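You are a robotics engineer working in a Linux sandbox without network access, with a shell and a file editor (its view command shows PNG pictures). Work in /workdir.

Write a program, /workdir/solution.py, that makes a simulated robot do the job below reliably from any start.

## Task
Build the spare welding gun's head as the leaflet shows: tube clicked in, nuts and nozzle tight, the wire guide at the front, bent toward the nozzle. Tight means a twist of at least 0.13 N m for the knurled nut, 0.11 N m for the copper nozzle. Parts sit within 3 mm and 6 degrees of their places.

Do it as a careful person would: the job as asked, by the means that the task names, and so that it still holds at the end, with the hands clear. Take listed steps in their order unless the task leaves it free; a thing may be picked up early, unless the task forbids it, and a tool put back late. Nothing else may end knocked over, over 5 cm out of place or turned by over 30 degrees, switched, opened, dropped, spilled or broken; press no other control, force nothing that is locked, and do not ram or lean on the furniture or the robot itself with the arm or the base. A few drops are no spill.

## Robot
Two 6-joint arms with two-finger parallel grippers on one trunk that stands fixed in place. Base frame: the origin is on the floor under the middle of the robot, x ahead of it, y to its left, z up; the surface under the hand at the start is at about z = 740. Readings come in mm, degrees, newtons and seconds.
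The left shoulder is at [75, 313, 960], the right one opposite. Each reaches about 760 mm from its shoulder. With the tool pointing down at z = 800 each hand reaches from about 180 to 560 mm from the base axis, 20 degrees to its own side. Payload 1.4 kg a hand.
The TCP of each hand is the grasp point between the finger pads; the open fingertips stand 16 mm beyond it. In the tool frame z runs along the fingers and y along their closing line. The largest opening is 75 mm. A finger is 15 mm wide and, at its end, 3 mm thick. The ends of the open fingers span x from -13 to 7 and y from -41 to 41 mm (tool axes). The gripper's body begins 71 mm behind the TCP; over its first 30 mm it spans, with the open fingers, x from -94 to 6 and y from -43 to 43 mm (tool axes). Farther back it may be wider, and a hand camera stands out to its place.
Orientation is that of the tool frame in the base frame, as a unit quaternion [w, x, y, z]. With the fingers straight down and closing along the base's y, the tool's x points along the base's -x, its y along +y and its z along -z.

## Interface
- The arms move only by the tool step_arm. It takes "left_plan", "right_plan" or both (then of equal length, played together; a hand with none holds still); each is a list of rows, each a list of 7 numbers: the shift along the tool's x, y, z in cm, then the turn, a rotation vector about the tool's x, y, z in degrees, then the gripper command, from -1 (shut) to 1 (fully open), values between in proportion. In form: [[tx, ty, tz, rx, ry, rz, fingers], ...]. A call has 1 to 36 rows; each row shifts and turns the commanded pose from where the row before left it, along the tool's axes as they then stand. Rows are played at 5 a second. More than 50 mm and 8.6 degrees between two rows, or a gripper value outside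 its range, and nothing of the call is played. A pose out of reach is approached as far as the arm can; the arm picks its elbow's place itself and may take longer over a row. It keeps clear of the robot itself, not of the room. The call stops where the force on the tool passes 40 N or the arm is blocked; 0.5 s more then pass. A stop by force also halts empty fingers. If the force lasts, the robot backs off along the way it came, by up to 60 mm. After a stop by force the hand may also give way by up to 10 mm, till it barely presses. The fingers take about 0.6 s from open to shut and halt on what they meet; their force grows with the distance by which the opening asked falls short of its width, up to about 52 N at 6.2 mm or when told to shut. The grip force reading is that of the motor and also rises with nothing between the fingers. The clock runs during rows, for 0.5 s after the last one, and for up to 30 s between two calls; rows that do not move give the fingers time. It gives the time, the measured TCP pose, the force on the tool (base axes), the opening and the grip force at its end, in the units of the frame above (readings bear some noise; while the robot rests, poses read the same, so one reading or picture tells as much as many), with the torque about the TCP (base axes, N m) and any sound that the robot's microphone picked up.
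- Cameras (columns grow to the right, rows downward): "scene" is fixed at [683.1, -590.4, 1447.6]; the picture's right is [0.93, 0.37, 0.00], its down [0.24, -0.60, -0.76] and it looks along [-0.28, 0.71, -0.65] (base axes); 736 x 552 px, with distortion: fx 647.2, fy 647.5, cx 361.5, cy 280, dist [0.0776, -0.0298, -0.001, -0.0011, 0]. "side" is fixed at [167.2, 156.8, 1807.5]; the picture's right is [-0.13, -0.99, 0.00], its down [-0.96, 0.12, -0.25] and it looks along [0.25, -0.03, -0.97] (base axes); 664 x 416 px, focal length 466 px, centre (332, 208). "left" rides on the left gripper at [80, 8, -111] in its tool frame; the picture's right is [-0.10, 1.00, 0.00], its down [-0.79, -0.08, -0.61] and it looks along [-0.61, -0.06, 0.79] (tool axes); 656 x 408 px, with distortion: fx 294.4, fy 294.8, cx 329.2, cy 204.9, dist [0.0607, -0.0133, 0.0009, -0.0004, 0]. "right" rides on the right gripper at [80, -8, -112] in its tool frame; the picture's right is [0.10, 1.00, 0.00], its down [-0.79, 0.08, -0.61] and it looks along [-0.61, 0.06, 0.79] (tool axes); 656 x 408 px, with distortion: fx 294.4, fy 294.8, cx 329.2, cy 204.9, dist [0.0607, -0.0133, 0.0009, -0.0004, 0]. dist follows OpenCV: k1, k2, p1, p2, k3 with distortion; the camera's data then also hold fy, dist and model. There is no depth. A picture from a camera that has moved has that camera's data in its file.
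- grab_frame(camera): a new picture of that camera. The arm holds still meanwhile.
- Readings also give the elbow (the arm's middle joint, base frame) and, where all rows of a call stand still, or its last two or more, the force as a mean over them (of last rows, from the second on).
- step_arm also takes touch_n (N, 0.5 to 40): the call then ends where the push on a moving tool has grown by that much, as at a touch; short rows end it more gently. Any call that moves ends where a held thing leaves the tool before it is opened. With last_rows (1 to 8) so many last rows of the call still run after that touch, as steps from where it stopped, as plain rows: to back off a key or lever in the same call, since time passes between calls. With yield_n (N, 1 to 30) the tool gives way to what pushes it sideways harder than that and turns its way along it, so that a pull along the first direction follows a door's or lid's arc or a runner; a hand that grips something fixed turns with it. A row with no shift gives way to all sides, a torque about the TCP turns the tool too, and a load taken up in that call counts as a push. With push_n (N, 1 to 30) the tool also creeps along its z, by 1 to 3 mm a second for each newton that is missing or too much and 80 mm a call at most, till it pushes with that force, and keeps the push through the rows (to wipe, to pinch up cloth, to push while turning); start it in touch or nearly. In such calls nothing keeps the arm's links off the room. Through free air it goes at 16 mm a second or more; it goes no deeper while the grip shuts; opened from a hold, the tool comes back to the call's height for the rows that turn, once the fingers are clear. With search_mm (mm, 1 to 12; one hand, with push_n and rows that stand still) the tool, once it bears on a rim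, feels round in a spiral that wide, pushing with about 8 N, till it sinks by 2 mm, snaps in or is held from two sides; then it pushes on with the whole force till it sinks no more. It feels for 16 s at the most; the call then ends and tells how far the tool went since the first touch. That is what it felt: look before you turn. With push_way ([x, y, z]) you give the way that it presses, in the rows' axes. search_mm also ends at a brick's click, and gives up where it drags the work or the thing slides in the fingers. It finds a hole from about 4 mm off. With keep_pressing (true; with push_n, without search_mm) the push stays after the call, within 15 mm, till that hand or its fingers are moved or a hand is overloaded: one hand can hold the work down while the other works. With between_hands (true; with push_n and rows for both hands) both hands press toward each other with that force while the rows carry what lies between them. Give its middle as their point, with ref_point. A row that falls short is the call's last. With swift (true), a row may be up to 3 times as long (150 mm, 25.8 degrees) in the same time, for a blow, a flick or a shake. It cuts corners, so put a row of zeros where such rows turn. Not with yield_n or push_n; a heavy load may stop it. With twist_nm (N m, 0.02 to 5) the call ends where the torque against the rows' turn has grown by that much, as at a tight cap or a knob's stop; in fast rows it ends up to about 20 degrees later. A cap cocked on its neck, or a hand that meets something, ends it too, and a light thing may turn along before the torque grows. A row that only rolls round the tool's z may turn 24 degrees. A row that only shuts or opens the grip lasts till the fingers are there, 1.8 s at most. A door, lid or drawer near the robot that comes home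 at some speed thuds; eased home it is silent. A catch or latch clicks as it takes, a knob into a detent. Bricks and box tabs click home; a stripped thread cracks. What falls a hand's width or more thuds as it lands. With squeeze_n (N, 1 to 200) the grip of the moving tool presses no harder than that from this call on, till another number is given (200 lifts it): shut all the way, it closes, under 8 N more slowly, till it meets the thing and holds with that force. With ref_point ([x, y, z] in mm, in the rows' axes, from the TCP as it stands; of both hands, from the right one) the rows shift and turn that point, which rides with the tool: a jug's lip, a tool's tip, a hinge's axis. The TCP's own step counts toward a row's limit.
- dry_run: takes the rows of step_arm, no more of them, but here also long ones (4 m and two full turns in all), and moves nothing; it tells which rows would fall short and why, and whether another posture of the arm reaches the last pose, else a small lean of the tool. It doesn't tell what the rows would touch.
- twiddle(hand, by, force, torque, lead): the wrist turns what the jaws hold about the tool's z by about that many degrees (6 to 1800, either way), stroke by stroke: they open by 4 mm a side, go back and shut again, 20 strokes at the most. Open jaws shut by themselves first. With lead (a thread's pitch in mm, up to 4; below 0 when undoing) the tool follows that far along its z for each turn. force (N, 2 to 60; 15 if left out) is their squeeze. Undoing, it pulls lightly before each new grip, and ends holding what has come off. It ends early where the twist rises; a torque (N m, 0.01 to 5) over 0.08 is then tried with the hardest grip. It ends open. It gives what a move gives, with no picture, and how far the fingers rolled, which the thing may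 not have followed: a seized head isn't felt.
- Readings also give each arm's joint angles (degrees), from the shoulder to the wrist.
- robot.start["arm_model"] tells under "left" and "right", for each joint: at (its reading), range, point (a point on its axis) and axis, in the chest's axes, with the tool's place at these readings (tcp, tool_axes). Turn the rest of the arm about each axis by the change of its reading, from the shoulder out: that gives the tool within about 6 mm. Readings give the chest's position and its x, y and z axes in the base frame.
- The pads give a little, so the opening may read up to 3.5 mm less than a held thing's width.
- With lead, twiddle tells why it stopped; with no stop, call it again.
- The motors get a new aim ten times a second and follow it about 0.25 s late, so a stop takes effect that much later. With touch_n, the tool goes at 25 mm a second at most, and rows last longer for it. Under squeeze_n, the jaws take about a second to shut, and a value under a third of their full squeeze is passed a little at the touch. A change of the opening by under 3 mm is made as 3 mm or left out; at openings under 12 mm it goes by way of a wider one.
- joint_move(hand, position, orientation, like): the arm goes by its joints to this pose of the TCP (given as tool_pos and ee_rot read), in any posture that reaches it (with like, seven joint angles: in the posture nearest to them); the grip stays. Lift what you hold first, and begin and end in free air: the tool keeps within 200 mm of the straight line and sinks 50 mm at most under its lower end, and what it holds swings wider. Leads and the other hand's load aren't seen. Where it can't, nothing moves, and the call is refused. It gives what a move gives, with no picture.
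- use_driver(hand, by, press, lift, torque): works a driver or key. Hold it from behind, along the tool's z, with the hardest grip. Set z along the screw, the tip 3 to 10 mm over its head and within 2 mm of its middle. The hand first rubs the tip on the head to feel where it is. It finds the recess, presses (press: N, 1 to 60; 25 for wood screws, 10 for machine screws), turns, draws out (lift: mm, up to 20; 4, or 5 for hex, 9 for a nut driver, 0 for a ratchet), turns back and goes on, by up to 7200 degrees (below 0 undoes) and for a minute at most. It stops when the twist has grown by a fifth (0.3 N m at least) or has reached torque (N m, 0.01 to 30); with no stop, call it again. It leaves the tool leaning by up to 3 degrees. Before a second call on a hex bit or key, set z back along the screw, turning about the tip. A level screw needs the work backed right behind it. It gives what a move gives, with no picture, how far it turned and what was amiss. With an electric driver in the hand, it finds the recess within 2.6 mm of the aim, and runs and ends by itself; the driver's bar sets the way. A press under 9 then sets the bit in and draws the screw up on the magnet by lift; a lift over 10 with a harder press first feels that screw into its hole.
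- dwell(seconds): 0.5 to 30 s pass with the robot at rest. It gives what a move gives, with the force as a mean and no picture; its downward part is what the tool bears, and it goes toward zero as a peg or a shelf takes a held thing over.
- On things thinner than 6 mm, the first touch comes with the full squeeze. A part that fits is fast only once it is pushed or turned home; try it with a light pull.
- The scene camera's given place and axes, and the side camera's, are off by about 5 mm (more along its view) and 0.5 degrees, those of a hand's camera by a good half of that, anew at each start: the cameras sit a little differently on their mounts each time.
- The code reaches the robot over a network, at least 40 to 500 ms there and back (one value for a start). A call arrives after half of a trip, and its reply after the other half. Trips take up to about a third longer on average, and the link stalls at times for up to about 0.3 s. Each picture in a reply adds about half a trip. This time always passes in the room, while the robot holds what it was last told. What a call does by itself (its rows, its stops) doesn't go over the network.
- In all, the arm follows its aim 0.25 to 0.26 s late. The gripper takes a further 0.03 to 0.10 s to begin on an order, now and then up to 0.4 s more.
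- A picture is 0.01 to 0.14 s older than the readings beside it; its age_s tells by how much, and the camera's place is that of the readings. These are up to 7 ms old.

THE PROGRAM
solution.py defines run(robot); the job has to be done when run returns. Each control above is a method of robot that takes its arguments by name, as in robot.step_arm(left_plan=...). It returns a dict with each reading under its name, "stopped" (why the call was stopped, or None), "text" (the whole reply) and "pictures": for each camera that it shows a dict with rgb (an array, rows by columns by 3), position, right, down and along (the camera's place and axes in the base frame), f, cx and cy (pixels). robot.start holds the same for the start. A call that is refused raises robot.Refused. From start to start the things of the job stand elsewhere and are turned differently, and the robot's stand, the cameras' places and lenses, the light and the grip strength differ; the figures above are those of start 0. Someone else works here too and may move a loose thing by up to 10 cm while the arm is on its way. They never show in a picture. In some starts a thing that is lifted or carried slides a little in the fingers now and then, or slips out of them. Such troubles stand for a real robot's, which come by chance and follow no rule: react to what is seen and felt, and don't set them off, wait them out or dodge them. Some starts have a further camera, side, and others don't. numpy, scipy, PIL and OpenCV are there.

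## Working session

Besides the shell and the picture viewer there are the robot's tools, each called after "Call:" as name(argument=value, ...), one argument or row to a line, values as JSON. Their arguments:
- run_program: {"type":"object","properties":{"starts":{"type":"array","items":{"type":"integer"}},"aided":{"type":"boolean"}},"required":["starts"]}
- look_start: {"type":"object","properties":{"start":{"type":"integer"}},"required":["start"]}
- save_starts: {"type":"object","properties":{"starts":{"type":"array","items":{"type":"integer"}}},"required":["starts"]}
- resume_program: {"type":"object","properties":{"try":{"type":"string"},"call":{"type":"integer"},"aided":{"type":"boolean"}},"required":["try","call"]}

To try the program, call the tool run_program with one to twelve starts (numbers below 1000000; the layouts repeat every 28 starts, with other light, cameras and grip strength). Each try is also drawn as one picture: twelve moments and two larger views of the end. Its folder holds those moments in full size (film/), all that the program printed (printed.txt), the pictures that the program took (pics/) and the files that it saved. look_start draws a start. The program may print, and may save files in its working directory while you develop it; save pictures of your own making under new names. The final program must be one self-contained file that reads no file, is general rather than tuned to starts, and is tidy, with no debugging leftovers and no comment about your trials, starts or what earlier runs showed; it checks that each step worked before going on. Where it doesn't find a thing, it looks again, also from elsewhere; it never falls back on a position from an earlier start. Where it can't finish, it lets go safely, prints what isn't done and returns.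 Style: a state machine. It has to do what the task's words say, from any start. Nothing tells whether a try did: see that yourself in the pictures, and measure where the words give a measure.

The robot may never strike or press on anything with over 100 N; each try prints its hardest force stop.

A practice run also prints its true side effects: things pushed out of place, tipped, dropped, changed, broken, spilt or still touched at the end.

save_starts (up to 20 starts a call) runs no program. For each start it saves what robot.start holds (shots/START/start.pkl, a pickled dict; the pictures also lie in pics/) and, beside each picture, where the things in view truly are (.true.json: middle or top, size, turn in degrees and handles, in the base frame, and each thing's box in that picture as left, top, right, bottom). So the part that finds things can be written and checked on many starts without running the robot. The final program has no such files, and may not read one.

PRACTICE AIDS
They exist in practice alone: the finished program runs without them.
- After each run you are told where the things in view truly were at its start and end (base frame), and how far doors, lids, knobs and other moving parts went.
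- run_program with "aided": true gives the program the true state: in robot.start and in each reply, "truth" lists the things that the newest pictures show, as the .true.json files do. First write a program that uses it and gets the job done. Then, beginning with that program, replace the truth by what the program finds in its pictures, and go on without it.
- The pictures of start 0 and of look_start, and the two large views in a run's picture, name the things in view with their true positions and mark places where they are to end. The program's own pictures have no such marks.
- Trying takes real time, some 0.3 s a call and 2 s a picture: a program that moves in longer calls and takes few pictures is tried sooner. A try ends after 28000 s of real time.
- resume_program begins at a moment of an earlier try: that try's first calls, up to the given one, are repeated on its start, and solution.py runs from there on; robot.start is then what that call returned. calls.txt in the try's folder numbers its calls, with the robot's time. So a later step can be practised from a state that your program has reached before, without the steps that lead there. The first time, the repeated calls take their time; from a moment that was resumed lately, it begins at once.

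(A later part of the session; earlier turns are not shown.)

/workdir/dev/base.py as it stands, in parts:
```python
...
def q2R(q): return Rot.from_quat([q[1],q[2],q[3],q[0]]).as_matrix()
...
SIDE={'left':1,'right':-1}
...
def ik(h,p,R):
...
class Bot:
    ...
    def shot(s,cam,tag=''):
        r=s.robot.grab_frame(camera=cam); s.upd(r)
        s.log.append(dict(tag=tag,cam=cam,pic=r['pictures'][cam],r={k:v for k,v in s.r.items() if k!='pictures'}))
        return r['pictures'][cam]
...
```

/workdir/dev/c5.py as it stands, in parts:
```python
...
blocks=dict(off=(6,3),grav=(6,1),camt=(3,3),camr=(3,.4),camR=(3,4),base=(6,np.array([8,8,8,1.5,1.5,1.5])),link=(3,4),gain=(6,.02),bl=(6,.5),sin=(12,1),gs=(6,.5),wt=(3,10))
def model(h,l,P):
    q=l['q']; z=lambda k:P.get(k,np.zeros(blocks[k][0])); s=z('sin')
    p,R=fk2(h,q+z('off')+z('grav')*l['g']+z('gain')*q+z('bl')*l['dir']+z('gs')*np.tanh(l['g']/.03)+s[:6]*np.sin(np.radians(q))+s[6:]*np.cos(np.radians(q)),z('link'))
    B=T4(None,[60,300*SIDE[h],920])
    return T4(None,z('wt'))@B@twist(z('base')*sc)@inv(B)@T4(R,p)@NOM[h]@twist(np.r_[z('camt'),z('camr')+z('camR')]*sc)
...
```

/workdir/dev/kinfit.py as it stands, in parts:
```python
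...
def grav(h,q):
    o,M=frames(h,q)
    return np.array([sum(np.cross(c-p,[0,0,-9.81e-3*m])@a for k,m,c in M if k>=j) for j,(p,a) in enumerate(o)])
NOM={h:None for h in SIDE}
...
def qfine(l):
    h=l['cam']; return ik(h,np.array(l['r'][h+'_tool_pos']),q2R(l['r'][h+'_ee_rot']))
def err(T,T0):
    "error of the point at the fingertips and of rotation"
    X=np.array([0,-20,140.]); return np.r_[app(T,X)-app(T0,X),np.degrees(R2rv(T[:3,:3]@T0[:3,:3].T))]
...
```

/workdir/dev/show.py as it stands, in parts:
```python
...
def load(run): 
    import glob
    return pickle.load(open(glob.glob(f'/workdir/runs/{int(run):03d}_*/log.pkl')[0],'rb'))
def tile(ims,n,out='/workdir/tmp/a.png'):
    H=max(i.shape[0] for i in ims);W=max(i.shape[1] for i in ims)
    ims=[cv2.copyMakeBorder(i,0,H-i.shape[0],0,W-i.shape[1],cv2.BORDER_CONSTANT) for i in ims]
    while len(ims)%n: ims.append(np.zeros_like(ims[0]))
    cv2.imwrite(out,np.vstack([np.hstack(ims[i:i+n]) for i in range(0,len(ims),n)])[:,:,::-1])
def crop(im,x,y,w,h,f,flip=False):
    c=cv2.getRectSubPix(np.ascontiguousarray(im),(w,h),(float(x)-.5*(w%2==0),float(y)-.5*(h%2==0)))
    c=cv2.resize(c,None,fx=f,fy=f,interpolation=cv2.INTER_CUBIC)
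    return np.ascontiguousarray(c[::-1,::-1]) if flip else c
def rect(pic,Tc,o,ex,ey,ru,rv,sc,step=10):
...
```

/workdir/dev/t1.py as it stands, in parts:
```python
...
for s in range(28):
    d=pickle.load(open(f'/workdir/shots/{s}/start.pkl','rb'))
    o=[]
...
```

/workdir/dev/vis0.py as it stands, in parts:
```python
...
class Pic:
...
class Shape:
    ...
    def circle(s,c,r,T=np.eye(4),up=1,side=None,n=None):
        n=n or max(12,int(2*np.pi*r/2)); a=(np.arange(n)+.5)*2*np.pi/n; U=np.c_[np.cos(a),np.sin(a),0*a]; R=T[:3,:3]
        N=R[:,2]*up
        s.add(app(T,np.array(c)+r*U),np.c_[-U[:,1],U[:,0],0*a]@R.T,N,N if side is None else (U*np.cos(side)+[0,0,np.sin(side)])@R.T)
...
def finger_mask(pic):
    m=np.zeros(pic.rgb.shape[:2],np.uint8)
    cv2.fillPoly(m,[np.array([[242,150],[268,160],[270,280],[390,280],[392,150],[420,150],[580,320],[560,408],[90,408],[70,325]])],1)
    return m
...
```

Call:
run_program(
  starts=[14],
)

```text
start 14: the program ran to its end; ended at 101 s after 97 calls; force stops 0; side effects: none; picture: runs/007_start14/film.png
truly, at the start (base frame, mm): collimator lens middle [397.0, -111.0, 746.0], turned -1.0 degrees; focus lens middle [591.0, 60.0, 746.0], turned -155.0 degrees; seal frame middle [619.0, -79.0, 744.0], turned 155.0 degrees; cover glass middle [485.0, 61.0, 746.0], turned -47.0 degrees; front plate middle [525.0, 230.0, 752.0], turned 168.0 degrees; guide arm middle [439.0, -186.0, 746.0], turned -116.0 degrees; wire guide middle [561.0, -332.0, 800.0], turned -90.0 degrees; knurled nut middle [373.0, 48.0, 750.0], turned 120.0 degrees; knurled nut middle [347.0, -61.0, 750.0], turned -91.0 degrees; scale tube middle [483.0, -332.0, 783.0], turned -90.0 degrees; copper nozzle middle [410.0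, -246.0, 758.0], turned -96.0 degrees
truly, at the end (base frame, mm): collimator lens middle [397.0, -111.0, 746.0], turned -1.0 degrees; focus lens middle [591.0, 60.0, 746.0], turned -155.0 degrees; seal frame middle [619.0, -79.0, 744.0], turned 155.0 degrees; cover glass middle [485.0, 61.0, 746.0], turned -47.0 degrees; front plate middle [525.0, 230.0, 752.0], turned 168.0 degrees; guide arm middle [439.0, -186.0, 746.0], turned -116.0 degrees; wire guide middle [561.0, -332.0, 800.0], turned -90.0 degrees; knurled nut middle [373.0, 48.0, 750.0], turned 120.0 degrees; knurled nut middle [347.0, -61.0, 750.0], turned -91.0 degrees; scale tube middle [483.0, -332.0, 783.0], turned -90.0 degrees; copper nozzle middle [410.0, -246.0, 758.0], turned -96.0 degrees; gun leaflet middle [786.0, -89.0, 873.0], turned -90.0 degrees
[ 333.51 -119.37 1107.27] 30.53599871988216
jmove err [ 1.7 -1.8 -2.2] [ 0.15  0.09 -0.24]
dwell err [ 1.7 -1.6 -2.1]
axis 0
[[ 1.6  1.8  2.3  3.4  3.4  5.1  5.   4.2  2.7  2.2  0.5  0.1 -0.6 -1.5 -2.3 -3.1 -4.8 -5.6 -5.3 -5.3 -4.7 -3.8 -2.3 -2.2]
 [-1.6 -1.3 -0.3  0.6  0.6 -0.7 -0.4 -1.   0.2  0.3  0.1  0.4  1.2  1.2  1.2  1.7  0.7  0.5  1.   1.   1.   0.7  0.2  0.3]
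 [-2.4 -2.4 -2.3 -1.1 -0.9  2.   2.2  2.  -0.9 -1.3 -2.1 -2.6 -2.3 -3.1 -2.8 -2.8 -3.  -2.7 -3.  -3.  -2.4 -0.9  0.7  0.7]]
axis 1
[[-1.8 -1.3 -1.1 -0.6 -0.1  0.1 -0.5 -0.4  0.5  0.5  0.7  0.9  1.3 -0.1  0.  -0.9 -0.2  0.7  0.3  0.4  0.6  0.   0.6  0.2]
 [-0.1  1.3  1.6  1.8  2.9  4.8  4.8  4.   2.9  2.9  1.4  0.1  0.  -1.9 -1.8 -3.4 -3.8 -4.6 -4.7 -4.2 -3.1 -3.1 -1.9 -1.7]
 [ 0.9  0.7  0.8  1.   0.8 -0.1 -1.4 -0.1  0.5  0.6  2.3  2.1  2.7  3.1  2.8  2.5  1.9  1.5  1.9  1.6  1.3  0.4  0.5 -0.3]]
axis 2
[[ 0.1  0.   0.1 -0.9 -1.3 -1.  -0.6 -0.4 -0.5 -0.2 -1.1 -0.6 -0.6 -0.6 -1.3 -1.8 -1.1 -1.1 -1.1 -1.  -1.2 -1.3 -1.3 -1.3]
 [-1.8 -2.3 -1.3 -0.8 -0.5 -0.7 -1.  -1.2 -1.3 -1.  -0.9 -0.9 -0.5 -0.5  0.  -1.3 -0.7 -0.7 -0.6 -0.4 -0.6 -0.2 -0.2  0.3]
 [-0.3  0.1 -0.3  0.   1.3  1.6  2.2  2.2  2.3  0.9 -1.5 -1.6 -3.  -3.  -4.9 -4.8 -5.1 -5.  -5.  -5.  -5.  -4.8 -4.9 -4.5]]
```

```bash
cd /workdir/dev; python3 -c "
from show import *
L=load(7)
f=lambda im:np.clip(255*(im/255.)**0.6,0,255).astype(np.uint8)
ims=[f(crop(l['pic']['rgb'],328,130,400,260,1.5,True)) for l in L]
L=load(6); ims+=[f(cv2.resize(L[i]['pic']['rgb'],(600,373))) for i in (0,2,3)]
tile(ims,3)"
```

```text
(no output)
```

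View /workdir/tmp/a.png

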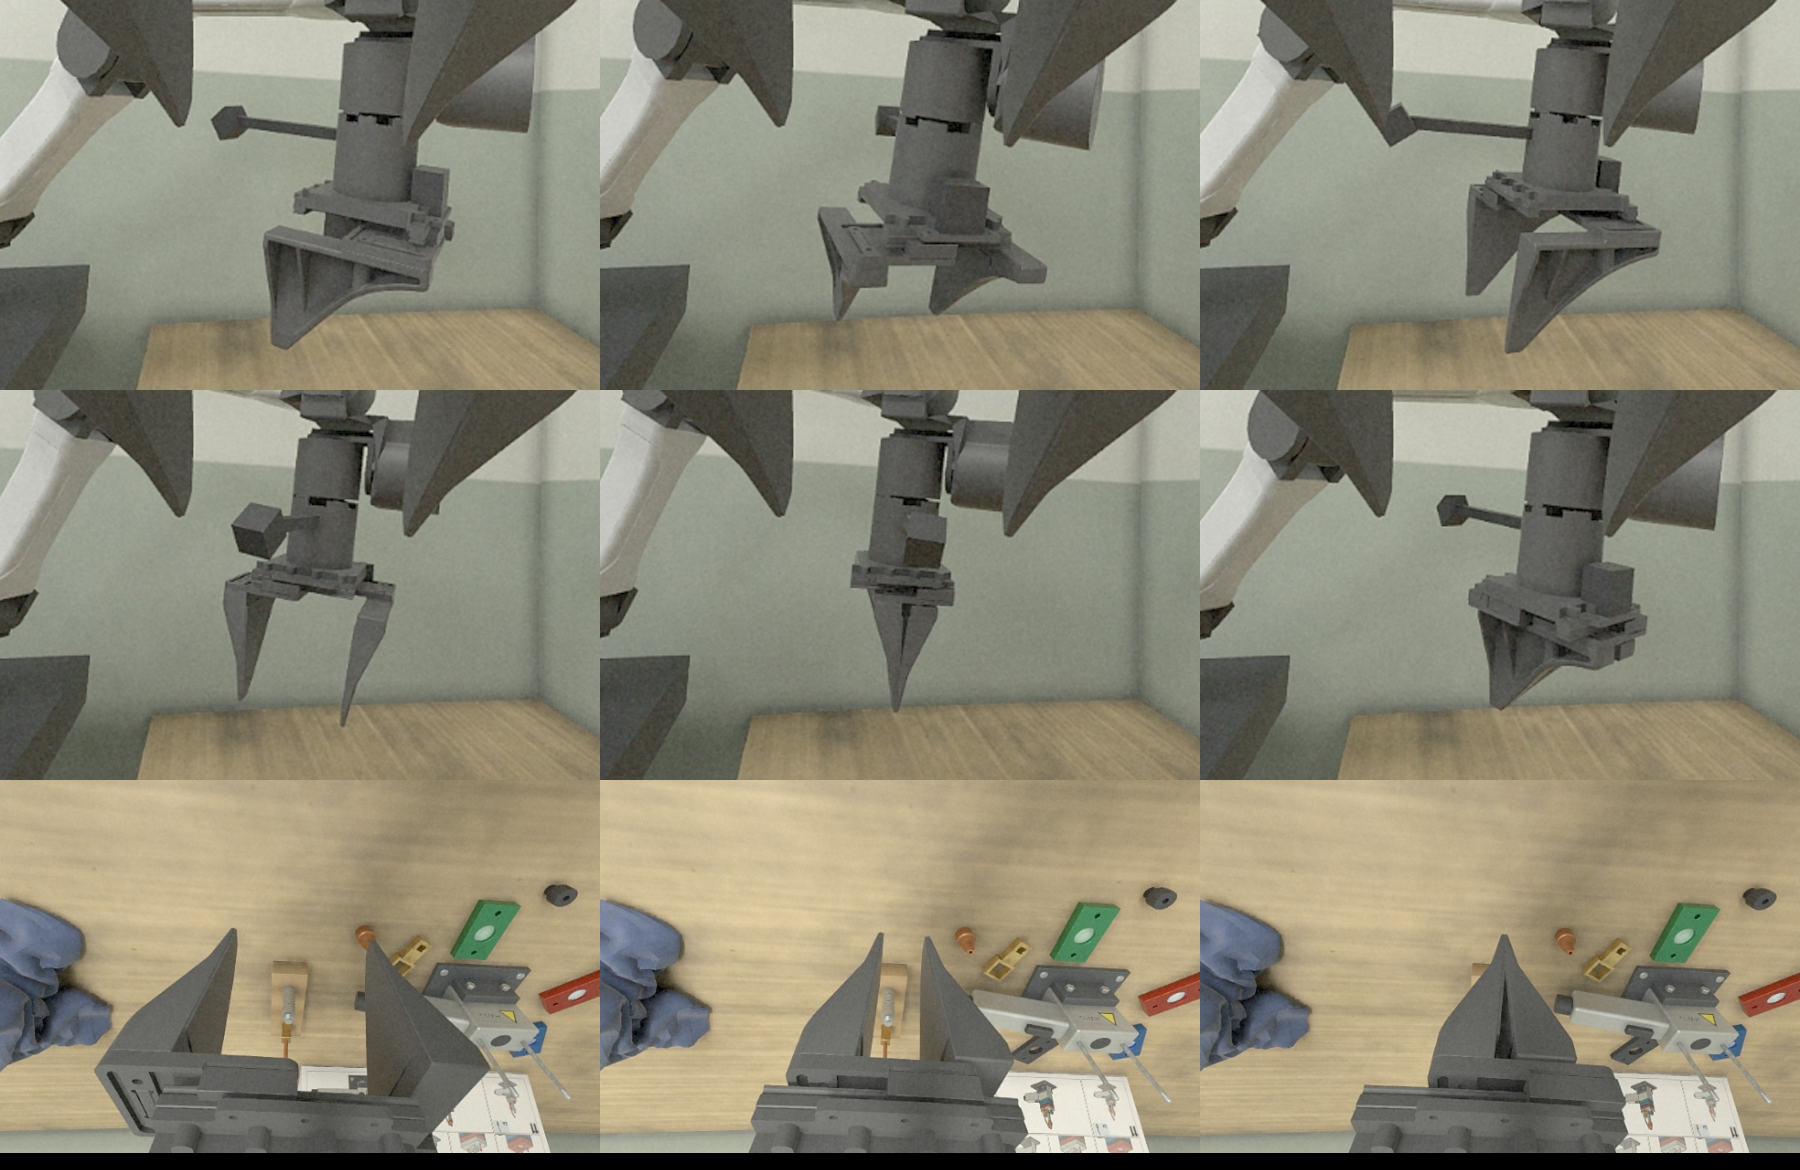

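```bash
cd /workdir/dev; cat > c6.py <<'E'
exec(open('c5.py').read().split('for h in SIDE:')[0])
from show import *
PP={}
for h in SIDE:
    Sh=[l for l in S if l['cam']==h and l['n']>400]
    for l in Sh: l['q']=qfine(l); l['g']=grav(h,l['q']); l['dir']=np.zeros(6)
    use='off camt camr base link'.split(); n=sum(blocks[k][0] for k in use)
    def un(x):
        P={};i=0
        for k in use: P[k]=x[i:i+blocks[k][0]]*blocks[k][1]; i+=blocks[k][0]
        return P
    def E(x): P=un(x); return np.array([err(l['T'],model(h,l,P)) for l in Sh])
    r=least_squares(lambda x:np.r_[x,(E(x)/[.5,.5,.5,.15,.15,.15]).ravel()],np.zeros(n),loss='cauchy',f_scale=2); PP[h]=un(r.x)
    print(h,{k:np.round(v,2).tolist() for k,v in PP[h].items()})
def camT(h,r,tool=False):
    q=ik(h,np.array(r[h+'_tool_pos']),q2R(r[h+'_ee_rot'])); l=dict(q=q,g=grav(h,q),dir=np.zeros(6)); P=dict(PP[h])
    if tool: P['camt']=np.zeros(3); P['camr']=np.zeros(3); return model(h,l,P)@inv(NOM[h])
    return model(h,l,P)
L=load(7); ims=[]
for i,o,ex,ru in ((2,[0,1,0],[-1,0,0],(-110,130)),(3,[0,0,0],[0,-1,0],(-90,90))):
    l=L[i]; M=inv(camT('left',l['r'],True))@camT('right',l['r']); print(M[:3,3])
    o=np.array(o)*37.5*np.sign(M[1,3])
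    ims.append(rect(Pic(l['pic']),M,o,ex,[0,0,-1],ru,(-30,220),4))
tile(ims,2)
E
python3 c6.py
```

```text
left {'off': [-0.04, 0.08, -0.89, 4.24, -0.05, -0.48], 'camt': [-2.18, -2.32, -2.57], 'camr': [0.05, 0.01, 0.11], 'base': [8.65, 5.59, -3.24, 0.63, 0.19, 0.01], 'link': [2.68, 2.71, 0.68]}
right {'off': [-0.15, 0.69, -0.01, 1.05, -1.64, 0.05], 'camt': [-0.52, -1.59, -4.15], 'camr': [-0.12, -0.24, -0.15], 'base': [2.58, -6.78, -0.31, -0.31, -0.73, -0.04], 'link': [1.52, 2.79, -0.73]}
[ 146.29330382 -301.24312581 -154.25156491]
[ 328.51599063  -80.16665576 -151.71027626]
```

View /workdir/tmp/a.png

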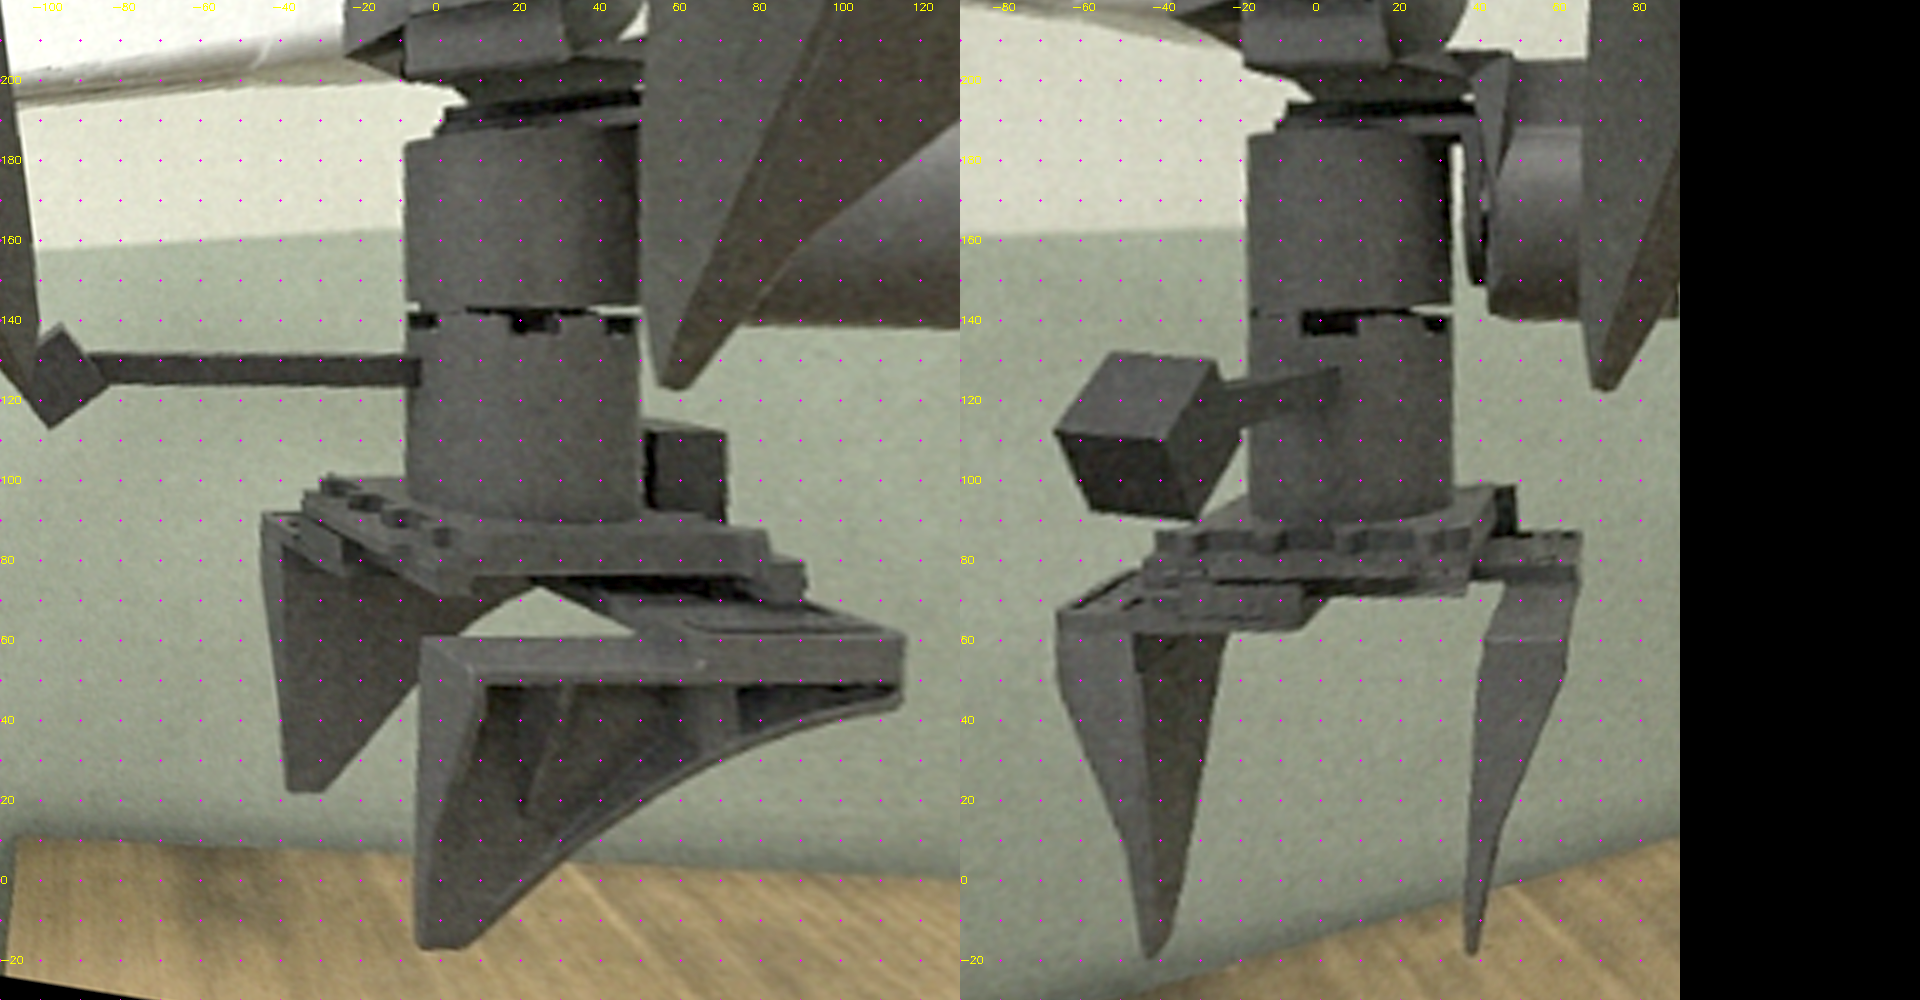

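```bash
cd /workdir/dev
cat > c7.py <<'E'
import sys; sys.path.insert(0,'/workdir/tmp')
from vis0 import *
from show import *
import json
cols={'collimator lens':(0,200,0),'focus lens':(0,0,255),'seal frame':(0,0,0),'cover glass':(255,0,0),'front plate':(130,130,130),'guide arm':(220,190,0),'copper nozzle':(255,110,0),'knurled nut':(90,0,120),'scale tube':(0,200,200)}
W=np.full((800,900,3),255,np.uint8); W2=W.copy(); rng=np.random.default_rng(0); woods=[]
for s in range(28):
    d=pickle.load(open(f'/workdir/shots/{s}/start.pkl','rb'))
    for h in SIDE:
        im=cv2.GaussianBlur(d['pictures'][h]['rgb'].astype(np.float32),(0,0),.8); lg=np.log(im+6); F=np.dstack([lg[...,0]-lg[...,1],lg[...,2]-lg[...,1],lg.mean(2)])
        wood=(F[...,0]-F[...,1]>.4)&(F[...,0]-F[...,1]<1.0)&(F[...,0]<.4)&(F[...,0]>.05)&(im[...,1]>60); w=np.median(F[wood],0); woods.append(w); F=F-w
        def dots(P,c):
            for p in P:
                cv2.circle(W,(int(450+p[0]*280),int(350-p[1]*280)),1,c,-1); cv2.circle(W2,(int(450+p[1]*280),int(200-p[2]*280)),1,c,-1)
        P=F[wood]; dots(P[rng.integers(len(P),size=60)],(255,200,200))
        for t in json.load(open(f'/workdir/shots/{s}/pics/000_{h}.true.json'))['things']:
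            if t['name'] in cols and 'box' in t:
                x0,y0,x1,y1=t['box']
                if y1>300 or min(x1-x0,y1-y0)<12 or finger_mask(Pic(d['pictures'][h]))[y0:y1,x0:x1].any(): continue
                P=F[y0:y1,x0:x1].reshape(-1,3); dd=np.linalg.norm(P*[1,1,.3],axis=1); P=P[dd>np.quantile(dd,.65)]; dots(P[rng.integers(len(P),size=25)],cols[t['name']])
for I,o in ((W,350),(W2,200)):
    for k in np.arange(-1.5,1.6,.5):
        cv2.putText(I,str(k),(int(450+k*280),o),0,.5,(0,0,0)); cv2.putText(I,str(k),(450,int(o-k*280)),0,.5,(0,0,0))
print(np.round(np.min(woods,0),2),np.round(np.max(woods,0),2))
tile([W,W2],2)
E
python3 c7.py
```

```text
Traceback (most recent call last):
  File "/workdir/dev/c7.py", line 20, in <module>
    P=F[y0:y1,x0:x1].reshape(-1,3); dd=np.linalg.norm(P*[1,1,.3],axis=1); P=P[dd>np.quantile(dd,.65)]; dots(P[rng.integers(len(P),size=25)],cols[t['name']])
                                                                                 ~~~~~~~~~~~^^^^^^^^
IndexError: index -1 is out of bounds for axis 0 with size 0
```

View /workdir/tmp/a.png

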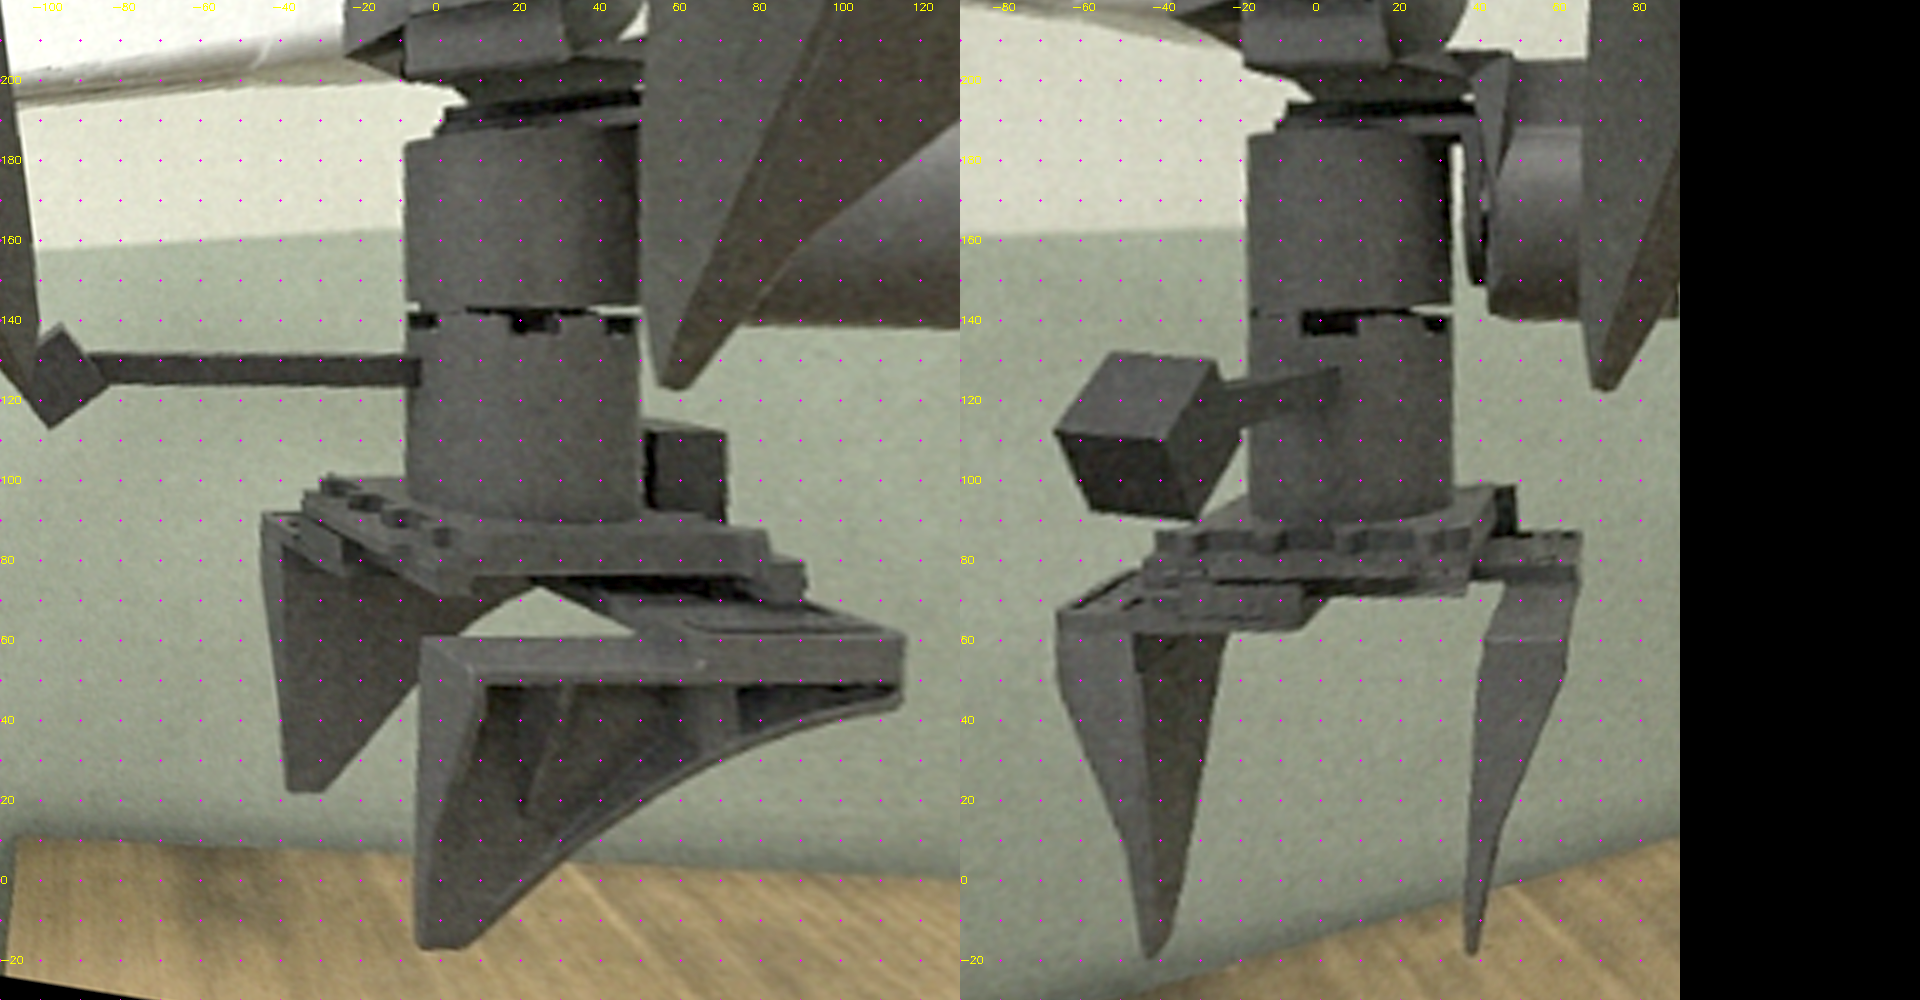

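```bash
cd /workdir/dev; sed -i 's/if y1>300 or/if y1>300 or min(x0,y0)<0 or x1>655 or/' c7.py; python3 c7.py && python3 -c "
import cv2; cv2.imwrite('/workdir/tmp/a.png',cv2.resize(cv2.imread('/workdir/tmp/a.png'),None,fx=.75,fy=.75,interpolation=cv2.INTER_AREA))"
```

```text
[ 0.13 -0.47  4.62] [ 0.28 -0.35  4.98]
```

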